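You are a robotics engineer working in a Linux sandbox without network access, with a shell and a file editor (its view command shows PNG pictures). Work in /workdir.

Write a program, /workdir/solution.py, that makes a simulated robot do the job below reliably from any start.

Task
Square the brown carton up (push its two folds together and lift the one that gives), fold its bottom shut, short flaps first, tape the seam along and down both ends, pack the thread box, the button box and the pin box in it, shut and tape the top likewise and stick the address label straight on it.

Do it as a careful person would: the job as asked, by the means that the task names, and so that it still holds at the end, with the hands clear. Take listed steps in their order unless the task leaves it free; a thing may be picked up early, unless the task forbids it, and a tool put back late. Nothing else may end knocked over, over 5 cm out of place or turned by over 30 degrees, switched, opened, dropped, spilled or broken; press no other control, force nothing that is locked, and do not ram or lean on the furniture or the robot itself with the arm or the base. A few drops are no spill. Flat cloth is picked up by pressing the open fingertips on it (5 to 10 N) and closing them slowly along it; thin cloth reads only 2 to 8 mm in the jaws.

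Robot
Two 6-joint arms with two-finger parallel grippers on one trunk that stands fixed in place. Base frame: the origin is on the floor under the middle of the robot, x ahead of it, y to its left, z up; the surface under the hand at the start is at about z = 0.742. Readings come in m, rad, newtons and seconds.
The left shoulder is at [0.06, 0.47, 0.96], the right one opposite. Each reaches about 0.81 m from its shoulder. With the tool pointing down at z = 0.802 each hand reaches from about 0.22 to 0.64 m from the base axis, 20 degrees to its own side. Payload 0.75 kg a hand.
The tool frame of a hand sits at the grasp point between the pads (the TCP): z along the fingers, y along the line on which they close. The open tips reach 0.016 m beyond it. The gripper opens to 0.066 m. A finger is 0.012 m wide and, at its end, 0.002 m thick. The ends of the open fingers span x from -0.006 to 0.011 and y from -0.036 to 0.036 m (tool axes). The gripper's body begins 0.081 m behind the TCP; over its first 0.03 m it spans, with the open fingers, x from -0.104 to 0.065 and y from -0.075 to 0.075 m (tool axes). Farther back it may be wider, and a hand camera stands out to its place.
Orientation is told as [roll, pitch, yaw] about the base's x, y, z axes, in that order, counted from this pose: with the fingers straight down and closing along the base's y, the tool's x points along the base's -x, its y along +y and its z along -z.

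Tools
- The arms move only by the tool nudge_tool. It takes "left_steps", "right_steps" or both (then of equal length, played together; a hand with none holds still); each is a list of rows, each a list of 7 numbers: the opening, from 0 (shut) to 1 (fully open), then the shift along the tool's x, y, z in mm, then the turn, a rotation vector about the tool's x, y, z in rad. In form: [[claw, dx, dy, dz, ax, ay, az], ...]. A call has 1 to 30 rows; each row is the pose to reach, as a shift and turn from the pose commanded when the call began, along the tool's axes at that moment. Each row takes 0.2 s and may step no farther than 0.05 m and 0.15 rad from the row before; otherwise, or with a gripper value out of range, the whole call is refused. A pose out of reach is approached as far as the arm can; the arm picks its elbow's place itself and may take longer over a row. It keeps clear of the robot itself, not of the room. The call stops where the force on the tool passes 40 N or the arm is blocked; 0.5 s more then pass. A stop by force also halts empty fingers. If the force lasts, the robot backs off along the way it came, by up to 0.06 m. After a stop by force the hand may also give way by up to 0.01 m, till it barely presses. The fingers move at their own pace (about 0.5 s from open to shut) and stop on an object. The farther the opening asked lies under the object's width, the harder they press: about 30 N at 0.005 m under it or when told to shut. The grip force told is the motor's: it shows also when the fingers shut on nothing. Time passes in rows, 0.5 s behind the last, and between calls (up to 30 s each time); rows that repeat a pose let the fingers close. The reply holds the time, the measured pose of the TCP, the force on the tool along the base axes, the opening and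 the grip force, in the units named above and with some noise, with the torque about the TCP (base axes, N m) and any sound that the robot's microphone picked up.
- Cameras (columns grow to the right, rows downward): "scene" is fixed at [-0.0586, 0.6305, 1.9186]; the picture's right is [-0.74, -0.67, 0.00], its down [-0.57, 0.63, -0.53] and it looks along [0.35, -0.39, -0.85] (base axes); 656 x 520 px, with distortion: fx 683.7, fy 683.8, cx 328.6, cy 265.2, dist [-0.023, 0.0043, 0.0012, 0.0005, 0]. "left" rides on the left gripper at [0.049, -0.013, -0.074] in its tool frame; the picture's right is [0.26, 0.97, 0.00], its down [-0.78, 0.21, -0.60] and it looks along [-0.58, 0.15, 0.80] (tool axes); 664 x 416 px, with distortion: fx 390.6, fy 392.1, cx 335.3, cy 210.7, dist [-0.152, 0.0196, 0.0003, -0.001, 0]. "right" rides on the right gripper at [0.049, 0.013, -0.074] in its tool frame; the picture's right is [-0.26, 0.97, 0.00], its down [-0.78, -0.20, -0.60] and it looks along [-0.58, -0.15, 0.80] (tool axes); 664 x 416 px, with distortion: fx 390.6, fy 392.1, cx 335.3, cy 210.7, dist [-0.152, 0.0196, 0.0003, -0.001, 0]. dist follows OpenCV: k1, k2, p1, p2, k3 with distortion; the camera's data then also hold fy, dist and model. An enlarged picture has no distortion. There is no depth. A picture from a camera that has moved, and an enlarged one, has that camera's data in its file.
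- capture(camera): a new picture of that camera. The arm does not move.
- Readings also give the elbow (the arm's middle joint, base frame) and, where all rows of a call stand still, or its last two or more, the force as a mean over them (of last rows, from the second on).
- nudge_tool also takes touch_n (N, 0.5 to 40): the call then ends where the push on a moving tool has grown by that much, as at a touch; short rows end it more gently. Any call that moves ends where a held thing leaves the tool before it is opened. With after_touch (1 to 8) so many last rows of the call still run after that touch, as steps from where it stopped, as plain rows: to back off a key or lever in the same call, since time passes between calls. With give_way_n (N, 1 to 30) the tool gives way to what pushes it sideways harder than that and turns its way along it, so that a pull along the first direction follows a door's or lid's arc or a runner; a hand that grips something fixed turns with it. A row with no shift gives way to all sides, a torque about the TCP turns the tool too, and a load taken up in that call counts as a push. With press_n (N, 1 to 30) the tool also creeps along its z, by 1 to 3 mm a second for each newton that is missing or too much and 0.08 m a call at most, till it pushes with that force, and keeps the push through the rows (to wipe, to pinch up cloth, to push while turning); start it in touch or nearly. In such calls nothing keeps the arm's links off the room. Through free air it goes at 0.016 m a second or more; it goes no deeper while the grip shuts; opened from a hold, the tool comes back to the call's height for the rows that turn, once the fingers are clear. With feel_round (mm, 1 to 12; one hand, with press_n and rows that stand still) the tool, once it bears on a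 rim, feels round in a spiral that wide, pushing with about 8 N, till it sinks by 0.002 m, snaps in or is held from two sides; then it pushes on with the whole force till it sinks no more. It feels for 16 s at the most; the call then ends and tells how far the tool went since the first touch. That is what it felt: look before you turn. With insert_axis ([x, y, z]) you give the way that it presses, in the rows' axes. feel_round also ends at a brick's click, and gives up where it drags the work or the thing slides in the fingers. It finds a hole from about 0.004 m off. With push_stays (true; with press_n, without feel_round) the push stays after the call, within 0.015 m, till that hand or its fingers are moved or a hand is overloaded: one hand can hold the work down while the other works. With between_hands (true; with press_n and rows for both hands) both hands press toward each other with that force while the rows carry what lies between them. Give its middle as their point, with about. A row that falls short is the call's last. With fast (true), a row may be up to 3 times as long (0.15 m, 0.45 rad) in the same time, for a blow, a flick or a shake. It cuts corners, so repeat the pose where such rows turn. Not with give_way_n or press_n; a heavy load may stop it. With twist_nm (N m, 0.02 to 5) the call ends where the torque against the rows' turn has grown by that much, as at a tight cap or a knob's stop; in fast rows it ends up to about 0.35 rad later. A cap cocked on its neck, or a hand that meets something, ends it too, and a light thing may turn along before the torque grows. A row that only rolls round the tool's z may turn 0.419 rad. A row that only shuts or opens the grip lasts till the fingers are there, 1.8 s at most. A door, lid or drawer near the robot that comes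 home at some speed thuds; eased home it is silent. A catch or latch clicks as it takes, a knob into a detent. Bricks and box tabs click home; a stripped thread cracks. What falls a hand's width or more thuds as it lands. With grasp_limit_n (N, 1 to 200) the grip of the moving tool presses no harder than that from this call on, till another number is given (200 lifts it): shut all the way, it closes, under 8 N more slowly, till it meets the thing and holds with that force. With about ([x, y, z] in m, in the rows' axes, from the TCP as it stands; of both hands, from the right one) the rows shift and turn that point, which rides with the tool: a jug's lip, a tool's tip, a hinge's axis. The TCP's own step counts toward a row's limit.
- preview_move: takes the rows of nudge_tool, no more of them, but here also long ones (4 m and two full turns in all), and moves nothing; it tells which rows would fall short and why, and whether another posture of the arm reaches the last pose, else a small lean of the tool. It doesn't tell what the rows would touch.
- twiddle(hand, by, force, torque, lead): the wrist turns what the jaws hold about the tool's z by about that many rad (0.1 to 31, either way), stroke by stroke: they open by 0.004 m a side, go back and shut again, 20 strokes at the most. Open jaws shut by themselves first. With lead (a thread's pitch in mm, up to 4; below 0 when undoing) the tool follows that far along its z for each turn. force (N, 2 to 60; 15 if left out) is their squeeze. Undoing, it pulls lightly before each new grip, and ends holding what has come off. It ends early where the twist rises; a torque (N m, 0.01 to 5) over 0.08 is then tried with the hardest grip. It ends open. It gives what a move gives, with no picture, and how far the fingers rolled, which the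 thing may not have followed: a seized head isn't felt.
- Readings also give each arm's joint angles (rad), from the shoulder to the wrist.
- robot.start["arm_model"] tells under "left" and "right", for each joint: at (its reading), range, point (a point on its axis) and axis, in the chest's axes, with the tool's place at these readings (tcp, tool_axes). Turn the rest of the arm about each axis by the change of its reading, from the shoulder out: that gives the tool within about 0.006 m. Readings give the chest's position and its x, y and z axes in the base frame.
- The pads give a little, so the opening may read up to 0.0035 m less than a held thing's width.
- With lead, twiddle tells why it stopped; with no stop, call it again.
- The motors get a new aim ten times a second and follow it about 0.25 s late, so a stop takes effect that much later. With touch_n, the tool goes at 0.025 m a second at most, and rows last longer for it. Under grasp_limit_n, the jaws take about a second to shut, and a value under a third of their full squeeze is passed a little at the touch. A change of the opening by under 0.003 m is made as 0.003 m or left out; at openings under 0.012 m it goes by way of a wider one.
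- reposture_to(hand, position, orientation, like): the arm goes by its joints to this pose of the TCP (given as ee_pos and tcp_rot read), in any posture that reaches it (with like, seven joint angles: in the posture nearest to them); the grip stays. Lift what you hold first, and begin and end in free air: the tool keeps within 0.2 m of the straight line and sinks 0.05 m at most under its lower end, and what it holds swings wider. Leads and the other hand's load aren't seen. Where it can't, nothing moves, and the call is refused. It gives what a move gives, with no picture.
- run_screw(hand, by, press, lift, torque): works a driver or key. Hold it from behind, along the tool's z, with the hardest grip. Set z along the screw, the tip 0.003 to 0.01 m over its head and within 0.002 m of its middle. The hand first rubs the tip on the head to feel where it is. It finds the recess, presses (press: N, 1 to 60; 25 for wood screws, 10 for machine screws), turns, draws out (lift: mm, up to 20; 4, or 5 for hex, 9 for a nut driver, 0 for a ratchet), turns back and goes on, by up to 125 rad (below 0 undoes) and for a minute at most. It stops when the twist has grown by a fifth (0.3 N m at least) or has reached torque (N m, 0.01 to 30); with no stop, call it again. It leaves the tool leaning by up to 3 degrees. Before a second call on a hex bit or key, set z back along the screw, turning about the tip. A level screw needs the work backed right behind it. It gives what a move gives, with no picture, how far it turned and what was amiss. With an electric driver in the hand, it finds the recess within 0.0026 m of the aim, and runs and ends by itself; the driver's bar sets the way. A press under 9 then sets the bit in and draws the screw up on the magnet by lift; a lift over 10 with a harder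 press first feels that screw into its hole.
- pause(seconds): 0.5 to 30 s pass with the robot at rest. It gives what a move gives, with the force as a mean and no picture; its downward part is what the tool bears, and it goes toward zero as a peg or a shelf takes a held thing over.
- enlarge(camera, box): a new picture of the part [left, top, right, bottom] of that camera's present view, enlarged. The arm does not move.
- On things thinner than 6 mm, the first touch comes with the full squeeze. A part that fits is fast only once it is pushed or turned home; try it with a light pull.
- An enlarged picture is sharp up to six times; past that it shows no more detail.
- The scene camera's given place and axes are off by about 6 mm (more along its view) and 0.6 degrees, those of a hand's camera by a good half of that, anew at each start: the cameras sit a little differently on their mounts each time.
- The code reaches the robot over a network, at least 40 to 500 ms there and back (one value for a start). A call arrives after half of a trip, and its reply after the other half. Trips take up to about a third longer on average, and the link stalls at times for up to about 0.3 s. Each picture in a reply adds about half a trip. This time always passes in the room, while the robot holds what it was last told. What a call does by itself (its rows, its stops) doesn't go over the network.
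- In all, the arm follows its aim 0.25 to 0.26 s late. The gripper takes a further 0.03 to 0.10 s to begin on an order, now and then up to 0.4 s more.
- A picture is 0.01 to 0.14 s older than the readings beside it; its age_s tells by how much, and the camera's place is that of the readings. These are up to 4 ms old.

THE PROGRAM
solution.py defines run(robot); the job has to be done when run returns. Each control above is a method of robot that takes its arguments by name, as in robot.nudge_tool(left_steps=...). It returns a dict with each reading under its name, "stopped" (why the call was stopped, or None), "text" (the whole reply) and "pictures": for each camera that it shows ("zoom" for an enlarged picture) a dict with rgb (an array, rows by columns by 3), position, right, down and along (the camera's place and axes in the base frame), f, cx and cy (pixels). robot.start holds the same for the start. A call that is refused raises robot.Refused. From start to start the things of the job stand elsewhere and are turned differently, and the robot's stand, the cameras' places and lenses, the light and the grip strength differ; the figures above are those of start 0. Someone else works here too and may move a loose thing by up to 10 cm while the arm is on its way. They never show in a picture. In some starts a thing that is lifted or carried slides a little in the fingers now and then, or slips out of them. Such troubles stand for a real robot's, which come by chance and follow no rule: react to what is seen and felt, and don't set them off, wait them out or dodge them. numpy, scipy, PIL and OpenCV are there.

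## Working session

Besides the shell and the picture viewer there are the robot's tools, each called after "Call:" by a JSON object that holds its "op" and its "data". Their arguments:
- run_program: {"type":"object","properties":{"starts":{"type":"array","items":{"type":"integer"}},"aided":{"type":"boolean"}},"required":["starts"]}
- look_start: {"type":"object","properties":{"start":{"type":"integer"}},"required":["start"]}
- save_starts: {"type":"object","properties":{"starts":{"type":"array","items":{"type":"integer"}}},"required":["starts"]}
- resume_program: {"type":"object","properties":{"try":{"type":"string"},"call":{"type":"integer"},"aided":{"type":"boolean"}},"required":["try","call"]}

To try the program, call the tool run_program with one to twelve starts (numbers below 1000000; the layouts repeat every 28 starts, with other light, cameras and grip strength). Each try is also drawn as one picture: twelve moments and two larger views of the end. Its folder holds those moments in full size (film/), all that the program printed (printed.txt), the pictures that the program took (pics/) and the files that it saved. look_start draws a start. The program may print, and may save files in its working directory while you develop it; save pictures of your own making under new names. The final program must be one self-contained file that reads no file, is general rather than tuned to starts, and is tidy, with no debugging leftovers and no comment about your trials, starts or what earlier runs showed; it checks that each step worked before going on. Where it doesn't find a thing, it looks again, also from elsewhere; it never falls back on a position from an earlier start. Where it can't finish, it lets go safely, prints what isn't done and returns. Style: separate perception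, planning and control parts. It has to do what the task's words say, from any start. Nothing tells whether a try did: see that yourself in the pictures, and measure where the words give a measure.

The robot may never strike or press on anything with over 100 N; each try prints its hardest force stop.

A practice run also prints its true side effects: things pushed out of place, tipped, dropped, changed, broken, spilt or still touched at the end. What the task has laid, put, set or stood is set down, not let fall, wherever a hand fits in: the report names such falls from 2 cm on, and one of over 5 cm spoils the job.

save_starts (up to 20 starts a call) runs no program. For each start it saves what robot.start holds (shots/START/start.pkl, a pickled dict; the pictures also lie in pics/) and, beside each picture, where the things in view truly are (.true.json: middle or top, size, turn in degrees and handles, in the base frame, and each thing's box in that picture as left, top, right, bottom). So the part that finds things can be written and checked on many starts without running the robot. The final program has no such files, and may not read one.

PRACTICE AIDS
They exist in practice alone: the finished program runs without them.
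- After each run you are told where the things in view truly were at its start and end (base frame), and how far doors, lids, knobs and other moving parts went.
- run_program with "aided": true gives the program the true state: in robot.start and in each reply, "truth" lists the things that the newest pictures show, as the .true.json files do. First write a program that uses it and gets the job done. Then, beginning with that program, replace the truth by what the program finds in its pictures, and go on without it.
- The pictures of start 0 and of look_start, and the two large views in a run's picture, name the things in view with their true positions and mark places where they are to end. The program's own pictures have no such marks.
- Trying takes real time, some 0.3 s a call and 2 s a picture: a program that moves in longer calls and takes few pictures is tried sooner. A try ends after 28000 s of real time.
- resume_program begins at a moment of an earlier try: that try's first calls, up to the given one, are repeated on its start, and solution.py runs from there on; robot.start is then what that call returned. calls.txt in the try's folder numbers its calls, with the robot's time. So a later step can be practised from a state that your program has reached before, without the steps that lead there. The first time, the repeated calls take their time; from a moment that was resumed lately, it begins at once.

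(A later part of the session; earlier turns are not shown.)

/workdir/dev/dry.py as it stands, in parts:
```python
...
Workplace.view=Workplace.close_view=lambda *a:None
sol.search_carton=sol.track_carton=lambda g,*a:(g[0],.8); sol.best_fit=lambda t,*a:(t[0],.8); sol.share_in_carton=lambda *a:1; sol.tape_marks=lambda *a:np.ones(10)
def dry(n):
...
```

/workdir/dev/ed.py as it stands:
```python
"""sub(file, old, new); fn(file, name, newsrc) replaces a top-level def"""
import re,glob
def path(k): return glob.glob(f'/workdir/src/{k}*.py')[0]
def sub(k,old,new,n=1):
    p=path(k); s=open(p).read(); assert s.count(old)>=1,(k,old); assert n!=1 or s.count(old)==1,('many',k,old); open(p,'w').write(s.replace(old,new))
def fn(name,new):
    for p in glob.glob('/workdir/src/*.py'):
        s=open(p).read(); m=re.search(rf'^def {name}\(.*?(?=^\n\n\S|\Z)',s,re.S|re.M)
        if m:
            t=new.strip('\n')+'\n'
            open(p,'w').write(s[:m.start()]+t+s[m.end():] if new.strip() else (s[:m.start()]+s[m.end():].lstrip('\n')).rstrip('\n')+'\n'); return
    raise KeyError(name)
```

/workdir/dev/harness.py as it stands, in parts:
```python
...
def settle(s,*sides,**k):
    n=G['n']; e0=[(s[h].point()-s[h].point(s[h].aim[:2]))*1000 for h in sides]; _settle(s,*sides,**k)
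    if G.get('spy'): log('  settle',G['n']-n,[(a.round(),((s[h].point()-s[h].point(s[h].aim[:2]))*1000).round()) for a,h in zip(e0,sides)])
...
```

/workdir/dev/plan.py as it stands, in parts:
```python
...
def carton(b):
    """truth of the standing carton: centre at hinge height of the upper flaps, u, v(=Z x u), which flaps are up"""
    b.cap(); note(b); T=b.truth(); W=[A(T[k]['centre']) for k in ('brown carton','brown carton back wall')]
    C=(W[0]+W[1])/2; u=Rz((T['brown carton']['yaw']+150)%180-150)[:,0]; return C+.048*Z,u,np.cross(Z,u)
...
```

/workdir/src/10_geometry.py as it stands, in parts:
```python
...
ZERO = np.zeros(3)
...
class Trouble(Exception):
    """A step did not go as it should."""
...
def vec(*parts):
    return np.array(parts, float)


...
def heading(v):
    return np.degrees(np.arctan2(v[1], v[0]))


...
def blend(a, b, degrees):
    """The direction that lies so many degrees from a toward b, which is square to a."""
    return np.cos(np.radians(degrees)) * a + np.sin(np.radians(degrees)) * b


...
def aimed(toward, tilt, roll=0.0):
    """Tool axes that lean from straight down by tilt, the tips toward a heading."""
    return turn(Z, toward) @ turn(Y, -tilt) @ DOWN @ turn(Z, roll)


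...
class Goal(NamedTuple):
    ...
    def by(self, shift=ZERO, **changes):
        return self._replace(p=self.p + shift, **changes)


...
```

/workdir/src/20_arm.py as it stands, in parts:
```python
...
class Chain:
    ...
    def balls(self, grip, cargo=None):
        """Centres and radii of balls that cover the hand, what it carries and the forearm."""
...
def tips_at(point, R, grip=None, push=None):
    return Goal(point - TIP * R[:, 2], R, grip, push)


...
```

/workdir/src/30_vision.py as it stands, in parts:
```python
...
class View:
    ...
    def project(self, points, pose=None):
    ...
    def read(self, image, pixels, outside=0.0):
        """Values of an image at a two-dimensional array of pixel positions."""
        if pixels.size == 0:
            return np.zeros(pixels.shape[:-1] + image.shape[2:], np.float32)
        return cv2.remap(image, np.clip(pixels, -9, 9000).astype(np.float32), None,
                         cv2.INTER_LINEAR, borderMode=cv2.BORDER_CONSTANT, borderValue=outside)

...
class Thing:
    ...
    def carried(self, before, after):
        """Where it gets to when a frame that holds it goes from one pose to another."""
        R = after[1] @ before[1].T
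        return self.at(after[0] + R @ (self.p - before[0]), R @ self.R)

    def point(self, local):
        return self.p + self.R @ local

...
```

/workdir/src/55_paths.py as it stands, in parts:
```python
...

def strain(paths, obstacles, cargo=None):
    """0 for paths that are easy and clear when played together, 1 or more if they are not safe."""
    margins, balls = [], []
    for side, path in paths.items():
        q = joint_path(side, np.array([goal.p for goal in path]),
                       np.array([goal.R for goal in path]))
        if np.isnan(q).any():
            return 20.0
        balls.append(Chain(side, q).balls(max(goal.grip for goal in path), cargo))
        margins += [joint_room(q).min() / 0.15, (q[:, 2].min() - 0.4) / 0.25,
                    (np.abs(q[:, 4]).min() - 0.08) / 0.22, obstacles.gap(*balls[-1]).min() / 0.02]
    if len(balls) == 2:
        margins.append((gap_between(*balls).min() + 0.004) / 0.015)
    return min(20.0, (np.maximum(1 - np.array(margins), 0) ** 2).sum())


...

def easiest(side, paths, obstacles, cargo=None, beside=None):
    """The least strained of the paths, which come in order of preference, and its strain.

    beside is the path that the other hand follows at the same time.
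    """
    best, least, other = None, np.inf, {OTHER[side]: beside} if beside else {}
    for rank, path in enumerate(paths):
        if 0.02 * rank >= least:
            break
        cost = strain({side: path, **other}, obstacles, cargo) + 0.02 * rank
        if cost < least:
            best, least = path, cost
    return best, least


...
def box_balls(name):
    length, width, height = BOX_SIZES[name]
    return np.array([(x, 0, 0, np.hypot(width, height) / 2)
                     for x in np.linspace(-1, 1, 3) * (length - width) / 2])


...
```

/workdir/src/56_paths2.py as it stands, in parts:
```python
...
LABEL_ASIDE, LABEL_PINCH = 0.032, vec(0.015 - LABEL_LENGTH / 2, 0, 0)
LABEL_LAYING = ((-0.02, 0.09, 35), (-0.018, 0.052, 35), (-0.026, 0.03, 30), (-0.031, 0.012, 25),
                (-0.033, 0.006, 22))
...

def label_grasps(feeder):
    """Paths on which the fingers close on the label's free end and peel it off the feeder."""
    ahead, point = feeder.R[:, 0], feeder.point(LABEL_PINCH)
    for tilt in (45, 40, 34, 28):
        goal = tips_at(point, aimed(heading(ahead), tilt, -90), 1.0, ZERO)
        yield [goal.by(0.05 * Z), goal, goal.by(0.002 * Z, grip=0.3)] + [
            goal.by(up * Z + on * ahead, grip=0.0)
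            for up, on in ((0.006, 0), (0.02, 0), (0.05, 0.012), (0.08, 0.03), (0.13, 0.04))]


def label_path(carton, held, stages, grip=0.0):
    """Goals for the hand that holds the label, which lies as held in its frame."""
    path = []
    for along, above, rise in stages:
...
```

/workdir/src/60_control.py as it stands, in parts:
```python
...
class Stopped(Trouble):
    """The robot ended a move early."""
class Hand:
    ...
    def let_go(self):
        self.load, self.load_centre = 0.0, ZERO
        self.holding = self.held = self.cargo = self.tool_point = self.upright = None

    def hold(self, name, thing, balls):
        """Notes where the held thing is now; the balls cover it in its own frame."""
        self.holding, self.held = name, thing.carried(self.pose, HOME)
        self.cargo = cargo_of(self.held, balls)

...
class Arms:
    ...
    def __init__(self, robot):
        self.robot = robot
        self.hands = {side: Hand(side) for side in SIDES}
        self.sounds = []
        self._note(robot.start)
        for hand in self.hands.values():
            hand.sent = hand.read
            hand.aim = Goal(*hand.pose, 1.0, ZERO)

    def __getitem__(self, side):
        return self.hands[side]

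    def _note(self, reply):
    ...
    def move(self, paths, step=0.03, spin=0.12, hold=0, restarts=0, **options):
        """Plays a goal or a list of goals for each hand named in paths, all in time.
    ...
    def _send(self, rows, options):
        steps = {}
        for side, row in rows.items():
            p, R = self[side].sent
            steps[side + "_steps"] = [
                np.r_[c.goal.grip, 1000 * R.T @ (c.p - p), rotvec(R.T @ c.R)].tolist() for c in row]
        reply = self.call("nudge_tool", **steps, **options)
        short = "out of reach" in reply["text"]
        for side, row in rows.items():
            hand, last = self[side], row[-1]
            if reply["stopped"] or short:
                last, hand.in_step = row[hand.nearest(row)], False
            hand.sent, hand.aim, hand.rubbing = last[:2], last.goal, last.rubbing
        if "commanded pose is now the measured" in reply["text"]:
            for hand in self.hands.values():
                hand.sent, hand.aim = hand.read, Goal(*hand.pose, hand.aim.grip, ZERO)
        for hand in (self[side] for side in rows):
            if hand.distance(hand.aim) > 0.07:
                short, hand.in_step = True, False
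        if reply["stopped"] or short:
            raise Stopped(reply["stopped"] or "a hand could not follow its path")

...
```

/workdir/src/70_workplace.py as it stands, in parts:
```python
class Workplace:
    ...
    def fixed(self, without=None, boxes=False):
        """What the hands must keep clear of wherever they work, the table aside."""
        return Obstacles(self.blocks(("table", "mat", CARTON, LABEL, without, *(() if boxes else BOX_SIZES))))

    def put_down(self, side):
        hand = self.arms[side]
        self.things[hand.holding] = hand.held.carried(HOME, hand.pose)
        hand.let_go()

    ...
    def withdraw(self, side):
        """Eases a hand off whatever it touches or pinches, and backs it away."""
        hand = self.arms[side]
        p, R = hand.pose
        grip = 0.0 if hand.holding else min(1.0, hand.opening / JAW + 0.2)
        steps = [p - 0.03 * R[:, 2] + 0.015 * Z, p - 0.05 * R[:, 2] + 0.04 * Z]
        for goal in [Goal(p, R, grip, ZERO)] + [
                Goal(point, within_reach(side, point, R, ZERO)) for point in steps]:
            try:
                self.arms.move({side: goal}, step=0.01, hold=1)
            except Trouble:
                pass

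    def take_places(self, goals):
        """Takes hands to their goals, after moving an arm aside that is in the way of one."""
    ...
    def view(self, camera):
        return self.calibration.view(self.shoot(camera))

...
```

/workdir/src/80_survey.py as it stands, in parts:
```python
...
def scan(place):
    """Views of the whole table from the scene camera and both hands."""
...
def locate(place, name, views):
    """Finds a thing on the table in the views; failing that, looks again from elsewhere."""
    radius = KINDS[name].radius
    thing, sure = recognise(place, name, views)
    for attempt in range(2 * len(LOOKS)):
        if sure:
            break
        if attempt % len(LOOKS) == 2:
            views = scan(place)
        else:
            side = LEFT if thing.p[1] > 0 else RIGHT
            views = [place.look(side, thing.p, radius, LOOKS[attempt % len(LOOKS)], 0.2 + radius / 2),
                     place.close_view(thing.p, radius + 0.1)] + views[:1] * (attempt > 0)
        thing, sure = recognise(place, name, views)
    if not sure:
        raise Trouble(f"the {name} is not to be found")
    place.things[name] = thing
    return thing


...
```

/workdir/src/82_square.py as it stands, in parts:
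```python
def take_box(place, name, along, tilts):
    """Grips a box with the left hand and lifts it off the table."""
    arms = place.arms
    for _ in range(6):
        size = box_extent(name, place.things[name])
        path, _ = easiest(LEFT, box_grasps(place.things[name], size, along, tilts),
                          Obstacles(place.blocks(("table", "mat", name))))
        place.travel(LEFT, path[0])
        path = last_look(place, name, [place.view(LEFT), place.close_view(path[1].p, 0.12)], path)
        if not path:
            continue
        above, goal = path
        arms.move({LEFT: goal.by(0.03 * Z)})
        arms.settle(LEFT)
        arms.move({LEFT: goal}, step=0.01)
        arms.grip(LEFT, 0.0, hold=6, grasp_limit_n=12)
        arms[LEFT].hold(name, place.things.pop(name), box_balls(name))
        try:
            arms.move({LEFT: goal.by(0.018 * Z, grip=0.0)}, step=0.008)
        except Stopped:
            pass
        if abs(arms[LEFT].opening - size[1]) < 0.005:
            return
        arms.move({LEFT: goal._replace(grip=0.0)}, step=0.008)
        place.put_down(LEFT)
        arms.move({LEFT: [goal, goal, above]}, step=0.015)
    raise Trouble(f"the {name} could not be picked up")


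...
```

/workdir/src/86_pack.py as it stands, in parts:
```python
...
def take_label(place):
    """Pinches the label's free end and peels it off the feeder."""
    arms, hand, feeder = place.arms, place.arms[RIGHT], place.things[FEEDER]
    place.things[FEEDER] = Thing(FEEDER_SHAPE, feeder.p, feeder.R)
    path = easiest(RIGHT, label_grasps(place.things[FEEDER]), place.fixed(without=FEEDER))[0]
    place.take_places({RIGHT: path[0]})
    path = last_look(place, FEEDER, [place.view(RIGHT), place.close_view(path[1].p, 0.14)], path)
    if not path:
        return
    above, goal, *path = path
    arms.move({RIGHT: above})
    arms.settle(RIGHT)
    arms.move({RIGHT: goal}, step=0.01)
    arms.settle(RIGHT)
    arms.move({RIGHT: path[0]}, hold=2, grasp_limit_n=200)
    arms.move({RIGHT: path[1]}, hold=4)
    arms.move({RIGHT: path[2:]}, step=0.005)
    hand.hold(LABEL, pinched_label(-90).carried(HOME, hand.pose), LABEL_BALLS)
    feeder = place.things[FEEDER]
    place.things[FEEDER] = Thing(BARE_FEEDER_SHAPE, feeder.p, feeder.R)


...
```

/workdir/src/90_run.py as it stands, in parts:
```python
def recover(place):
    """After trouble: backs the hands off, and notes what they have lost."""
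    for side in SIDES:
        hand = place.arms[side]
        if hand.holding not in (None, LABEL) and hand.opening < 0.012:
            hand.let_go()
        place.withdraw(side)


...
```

```bash
cd /workdir && python3 - <<'E'
import sys; sys.path.insert(0,'dev')
from ed import *
# label scoop
sub('56','''LABEL_LAYING = (''','''LABEL_SCOOPING = ((-0.007, 0.04, 1.0), (-0.007, -0.0115, 0.9), (0.0095, -0.0115, 0.7),
                  (0.011, -0.002, 0.55), (0.0145, 0.006, 0.4), (0.018, 0.011, 0.25))
LABEL_PEELING = ((0.018, 0.011, 0), (0.018, 0.022, 0), (0.027, 0.05, 0), (0.045, 0.08, 0),
                 (0.055, 0.13, 0))
LABEL_LAYING = (''')
fn('label_grasps','''
def label_grasps(feeder):
    """Paths on which the lower finger curls the label's free end up, and the pinch peels it off.

    Their stages give that finger's place beyond and above the free end, and the opening.
    """
    ahead = feeder.R[:, 0]
    for tilt in (45, 40, 35, 30):
        R = aimed(heading(ahead), tilt, -90)
        yield [tips_at(feeder.point(vec(beyond - LABEL_LENGTH / 2, 0, above))
                       + JAW / 2 * grip * blend(ahead, Z, tilt), R, grip, ZERO)
               for beyond, above, grip in LABEL_SCOOPING + LABEL_PEELING]
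''')
sub('55','def strain(paths, obstacles, cargo=None):','def strain(paths, obstacles, cargo=None, room=0.02):')
sub('55','obstacles.gap(*balls[-1]).min() / 0.02]','obstacles.gap(*balls[-1]).min() / room]')
sub('55','def easiest(side, paths, obstacles, cargo=None, beside=None):','def easiest(side, paths, obstacles, cargo=None, beside=None, room=0.02):')
sub('55','strain({side: path, **other}, obstacles, cargo) + 0.02 * rank','strain({side: path, **other}, obstacles, cargo, room) + 0.02 * rank')
sub('86','''    path = easiest(RIGHT, label_grasps(place.things[FEEDER]), place.fixed(without=FEEDER))[0]''','''    path, _ = easiest(RIGHT, label_grasps(feeder), place.fixed(without=FEEDER), room=0.008)''')
sub('86','''    above, goal, *path = path
    arms.move({RIGHT: above})
    arms.settle(RIGHT)
    arms.move({RIGHT: goal}, step=0.01)
    arms.settle(RIGHT)
    arms.move({RIGHT: path[0]}, hold=2, grasp_limit_n=200)
    arms.move({RIGHT: path[1]}, hold=4)
    arms.move({RIGHT: path[2:]}, step=0.005)
''','''    scooping, peeling = path[:len(LABEL_SCOOPING)], path[len(LABEL_SCOOPING):]
    for goal in scooping[:2]:
        arms.move({RIGHT: goal}, step=0.01, grasp_limit_n=200)
        arms.settle(RIGHT)
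    arms.move({RIGHT: scooping[2:]}, step=0.004, hold=1)
    arms.move({RIGHT: peeling[0]}, hold=4)
    arms.move({RIGHT: peeling[1:]}, step=0.005)
''')
# lost things
sub('60','''        if reply["stopped"] or short:
            raise Stopped(''','''        for hand in self.hands.values():
            if hand.holding not in (None, LABEL) and hand.opening < 0.012:
                lost = hand.holding
                hand.let_go()
                raise Trouble(f"the {lost} has slipped out of the fingers")
        if reply["stopped"] or short:
            raise Stopped(''')
fn('recover','''
def recover(place):
    for side in SIDES:
        place.withdraw(side)
''')
sub('82','''        arms[LEFT].hold(name, place.things.pop(name), box_balls(name))
        try:
            arms.move({LEFT: goal.by(0.018 * Z, grip=0.0)}, step=0.008)
        except Stopped:
            pass
        if abs(arms[LEFT].opening - size[1]) < 0.005:
            return
        arms.move({LEFT: goal._replace(grip=0.0)}, step=0.008)
        place.put_down(LEFT)
''','''        gripped = hand.pose
        with suppress(Stopped):
            arms.move({LEFT: goal.by(0.018 * Z, grip=0.0)}, step=0.008)
        arms.grip(LEFT, 0.0, hold=2)
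        if abs(hand.opening - size[1]) < 0.005:
            hand.hold(name, place.things.pop(name).carried(gripped, hand.pose), box_balls(name))
            return
        arms.move({LEFT: goal.by(0.03 * Z * (hand.opening < 0.012), grip=0.0)}, step=0.008)
''')
sub('82','''    """Grips a box with the left hand and lifts it off the table."""
    arms = place.arms
''','''    """Grips a box with the left hand and lifts it off the table."""
    arms, hand = place.arms, place.arms[LEFT]
''')
sub('82','''        arms.move({LEFT: goal.by(0.03 * Z * (hand.opening < 0.012), grip=0.0)}, step=0.008)
        arms.move({LEFT: [goal, goal, above]}, step=0.015)
''','''        if hand.opening > 0.012:
            arms.move({LEFT: [goal.by(grip=0.0), goal, goal]}, step=0.008)
        arms.move({LEFT: above}, step=0.015)
        place.tumbled.add(name)
''')
sub('70','''            try:
                self.arms.move({side: goal}, step=0.01, hold=1)
            except Trouble:
                pass
''','''            with suppress(Trouble):
                self.arms.move({side: goal}, step=0.01, hold=2)
''')
sub('80','''        if attempt % len(LOOKS) == 2:
            views = scan(place)
''','''        if attempt % len(LOOKS) == 2:
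            views = scan(place)
            place.tumbled.add(name)
''')
# boxes in the carton
fn('share_in_carton','''
def share_in_carton(carton, name, view):
    """How much of a box's top the view shows inside the open carton; thin fringes don't count."""
    size, colour, cell = BOX_SIZES[name], BOX_SHAPES[name].colours[0], 0.0025
    along, across = np.meshgrid(np.arange(-0.095, 0.096, cell), np.arange(-0.065, 0.066, cell))
    points = carton.centre + np.stack([along, across, 0 * along - 0.012], -1) @ carton.R.T
    mask = (view.read(view.colour(colour), view.project(points)) > 0.5).astype(np.uint8)
    for operation, width in ((cv2.MORPH_CLOSE, 3), (cv2.MORPH_OPEN, 5)):
        mask = cv2.morphologyEx(mask, operation, np.ones((width, width), np.uint8))
    return mask.sum() * cell ** 2 / (size[0] * size[1])
''')
E
head -12 src/10_geometry.py; grep -n "PACKING\|label_grasps" src/*.py dev/dry.py dev/fake2.py; sed -n 50,175p src/55_paths.py
```

```text
"""Squares up a flat carton, shuts and tapes its bottom, packs it, shuts, tapes and labels it.

The file has five parts: geometry and the model of the arms, perception (pictures to the places
of things), planning (places to hand paths), control (hand paths to calls of the robot) and the
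job itself, in which every step is looked at and repeated until it has worked.
Lengths are in metres, forces in newtons and angles in degrees, save joint angles and rotation
vectors, which are in radians.
"""
import itertools
from typing import NamedTuple

import cv2
src/55_paths.py:57:CLOSING_PLACE, PACKING_PLACE = vec(0.41, -0.04, -30), vec(0.41, 0.05, -105)
src/56_paths2.py:237:PACKING = {"thread box": (1, -6, 16, 0.818), "button box": (-1, -18, 16, 0.818),
src/56_paths2.py:251:    toward, _, pitch, lowest = PACKING[name]
src/56_paths2.py:286:def label_grasps(feeder):
src/56_paths2.py:420:    return plan_standing_place(fixed, mat, PACKING_PLACE, range(-120, -89, 5), True, costs)[0]
src/86_pack.py:27:        take_box(place, name, BOX_SIZES[name][0] / 2 - 0.018, range(PACKING[name][1], 22, 4))
src/86_pack.py:78:    path, _ = easiest(RIGHT, label_grasps(feeder), place.fixed(without=FEEDER), room=0.008)
src/90_run.py:129:    for name in PACKING:
src/90_run.py:168:            place.travel(RIGHT, next(label_grasps(place.things[FEEDER]))[0]._replace(grip=0.0))
    middle = a.R.T @ (a.edge_points(slice(None)).mean(0) - a.p)
    R = rot(share * rotvec(b.R @ a.R.T)) @ a.R
    return a.at(a.point(middle) + share * (b.point(middle) - a.point(middle)) - R @ middle, R)


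# ---- sliding, squaring and standing up the carton ----

CLOSING_PLACE, PACKING_PLACE = vec(0.41, -0.04, -30), vec(0.41, 0.05, -105)
TIP_RISES = ((0.0015, 0.006), (0.0025, 0.007), (0.0005, 0.005))
PRISING = ((5, 0), (9, 0.003), (12, 0.007), (12, 0.02), (12, 0.035))
WAIST_TORQUE = 9.3
OPENING = ((25, 0, 12, 24), (32, 0, 10, 28), (40, 0, 8, 32), (55, 0, 6, 38), (70, 0, 5, 40))
OVERFOLDING = ((85, 12, 4, 40), (100, 25, 4, 40), (115, 40, 4, 40), (128, 53, 4, 40),
               (138, 63, 4, 40))
STANDING_ENTRY = ((0.105, 25), (0.067, 20), (0.037, 10), (0, 0))
AWAY = (85, 0, 0, 44, 0.03)
LAYING_BACK = ((125, 50, 3, 40), (112, 30, 2, 42), (102, 15, 1, 46), (96, 4, 0, 48), (90, 0, 0, 46))


def at_folds(carton, corner, lift, squeeze, tilt, out=0.0):
    """Both hands' shut tips at the folds, as the carton opens and rolls up by the angle lift."""
    u = carton.u
    pivot = carton.p + LENGTH / 2 * u + 0.012 * carton.R[:, 2]
    arms = {LEFT: LENGTH * blend(-u, Z, lift) - (0.003 + out) * u - CARD * Z,
            RIGHT: WIDTH * blend(u, Z, corner - lift) + (0.003 + out) * u - 0.002 * Z}
    push = squeeze * unit(arms[RIGHT] - arms[LEFT])
    turns = {LEFT: aimed(heading(u), max(tilt, 40), -90), RIGHT: aimed(heading(-u), tilt, 90)}
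    return {side: tips_at(pivot + arms[side], turns[side], 0.0, sign * push)
            for side, sign in zip(SIDES, (1, -1))}


def beside_fold(side, carton, mat):
    """Where a hand's tips stand on the mat or the table, well off its edge; and the height there."""
    for out in (0.007, 0.019):
        goal = at_folds(carton, 2, 0, 0, 24, out)[side]
        tips = goal.p + TIP * goal.R[:, 2]
        beyond = (np.abs((tips - mat.p) @ mat.R)[:2] - MAT_HALF).max()
        if abs(beyond) > 0.006:
            break
    ground = MAT_Z if beyond < 0 else TABLE_Z
    return goal.by((ground - tips[2]) * Z), ground


def standing_up_paths(carton, target):
    """Ways to take the lying carton by its upper wall and stand it up.

    The hand levels out as it slides over the flap, so that it keeps clear of the robot's stand.
    """
    w = carton.R[:, 2]
    roof = carton.p + WIDTH * blend(carton.u, carton.v, carton.corner_angle) + CARD / 2 * Z
    R = target.R @ carton.R.T
    for spot, swing, roll, hover in itertools.product((-0.04, -0.06, -0.02, 0.01), (0, 6), (1, -1),
                                                      (0.05, 0.025)):
        inward = blend(-w, carton.u, swing)
        point = roof + spot * carton.u + 0.033 * w
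        entry = [tips_at(point - back * inward, axes_from(blend(inward, -Z, pitch), roll * Z),
                         0.5, ZERO) for back, pitch in STANDING_ENTRY]
        lifted = entry[-1].by(0.07 * Z, grip=0.0)
        end = Goal(target.centre + R @ (entry[-1].p - carton.centre), R @ lifted.R, 0.0, ZERO)
        yield entry + [lifted, between(lifted, end.by(hover * Z), 0.5).by((0.005 + hover) * Z),
                       end.by(hover * Z), end.by(0.003 * Z)]


def plan_standing_up(carton, wish, obstacles, mat):
    """Where to stand the carton up, at or short of the wished-for place; the path; its strain."""
    plans = []
    for short, angle in ((0, 0), (0.025, 0), (0.05, 0), (0.05, -25), (0.09, -25), (0.13, -40)):
        target = standing_carton(wish.centre + short * bearing(115), heading(wish.u) + angle)
        path, cost = easiest(LEFT, standing_up_paths(carton, target), obstacles)
        plans.append((target, path, cost + 6 * short + standing_cost(target, obstacles, mat)))
        if cost < 0.5:
            break
    return min(plans, key=lambda plan: plan[2])


def hardest_squeeze(carton):
    """The force between the folds beyond which an arm counts as blocked."""
    return WAIST_TORQUE / max(abs((carton.p - SHOULDER[side]) @ carton.R[:, 2]) for side in SIDES)


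def squaring_paths(carton):
    stages = [(2, 0, 0, 24, 0.012), OPENING[1], OPENING[4], OVERFOLDING[-1], LAYING_BACK[-2], AWAY]
    return both([at_folds(carton, *stage) for stage in stages])


def flat_place_cost(carton, fixed, mat):
    cost = strain(squaring_paths(carton), fixed)
    cost += ramp(fixed.gap(*footprint(carton)), 0.025, 0) ** 2
    if cost < 3:
        standing = standing_carton(CLOSING_PLACE[:2], CLOSING_PLACE[2])
        cost += easiest(LEFT, standing_up_paths(carton.with_joints(0, 88), standing), fixed)[1]
    folds = np.abs(carton.p + np.outer((-0.11, 0.25), carton.u) - mat.p)[:, :2]
    beyond = np.maximum(folds - vec(0.1, 0.19), 0).sum(0)
    return cost + beyond @ vec(8, 1) + 0.15 * max(23 - hardest_squeeze(carton), 0)


def plan_flat_place(carton, fixed, mat):
    """A place for the flat carton, not far from where it lies, at which it can be squared up."""
    trials = [lying_carton(x, y, yaw) for x in np.arange(0.36, 0.57, 0.02)
              for y in np.arange(0.04, 0.27, 0.02) for yaw in range(-110, -59, 10)]

    def effort(trial):
        return (0.5 * norm(trial.p - carton.p) + 0.1 * norm(rotvec(trial.R @ carton.R.T))
                + 0.3 * np.abs(trial.u[0]))

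    best, least = None, np.inf
    for trial in sorted(trials, key=effort):
        if effort(trial) >= least:
            break
        cost = effort(trial) + flat_place_cost(trial, fixed, mat)
        if cost < least and min(fixed.gap(*footprint(glide(carton, trial, share)))
                                for share in (0.25, 0.5, 0.75)) > 0.004:
            best, least = trial, cost
    if best is None:
        raise Trouble("there is no room to square the carton up")
    return best


def plan_slide(carton, target, obstacles, press):
    """Paths on which both hands slide the flat carton all or part of the way; where it gets to."""
    spots = [vec(s, 0.008, w) for s in np.linspace(-0.07, 0.21, 8) for w in (0, -0.04, 0.04, -0.085, 0.085)]
    pairs = sorted(itertools.permutations(range(len(spots)), 2),
                   key=lambda pair: -min(norm(spots[pair[0]] - spots[pair[1]]), 0.25)
                   + abs(spots[pair[0]][2]) + abs(spots[pair[1]][2]))
    for part in (1, 0.6, 0.4, 0.25):
        stages = [glide(carton, target, part * share) for share in np.linspace(0, 1, 5)]
```

```bash
cd /workdir && ls && wc -l src/*.py
```

```text
bak
dev
pics
runs
shots
solution.py
src
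start0
view
   138 src/10_geometry.py
   137 src/20_arm.py
   432 src/30_vision.py
   295 src/35_shapes.py
   104 src/40_calibration.py
   201 src/50_planning.py
   235 src/55_paths.py
   420 src/56_paths2.py
   274 src/60_control.py
    97 src/70_workplace.py
   128 src/80_survey.py
   237 src/82_square.py
   234 src/84_close.py
   143 src/86_pack.py
   192 src/90_run.py
  3267 total
```

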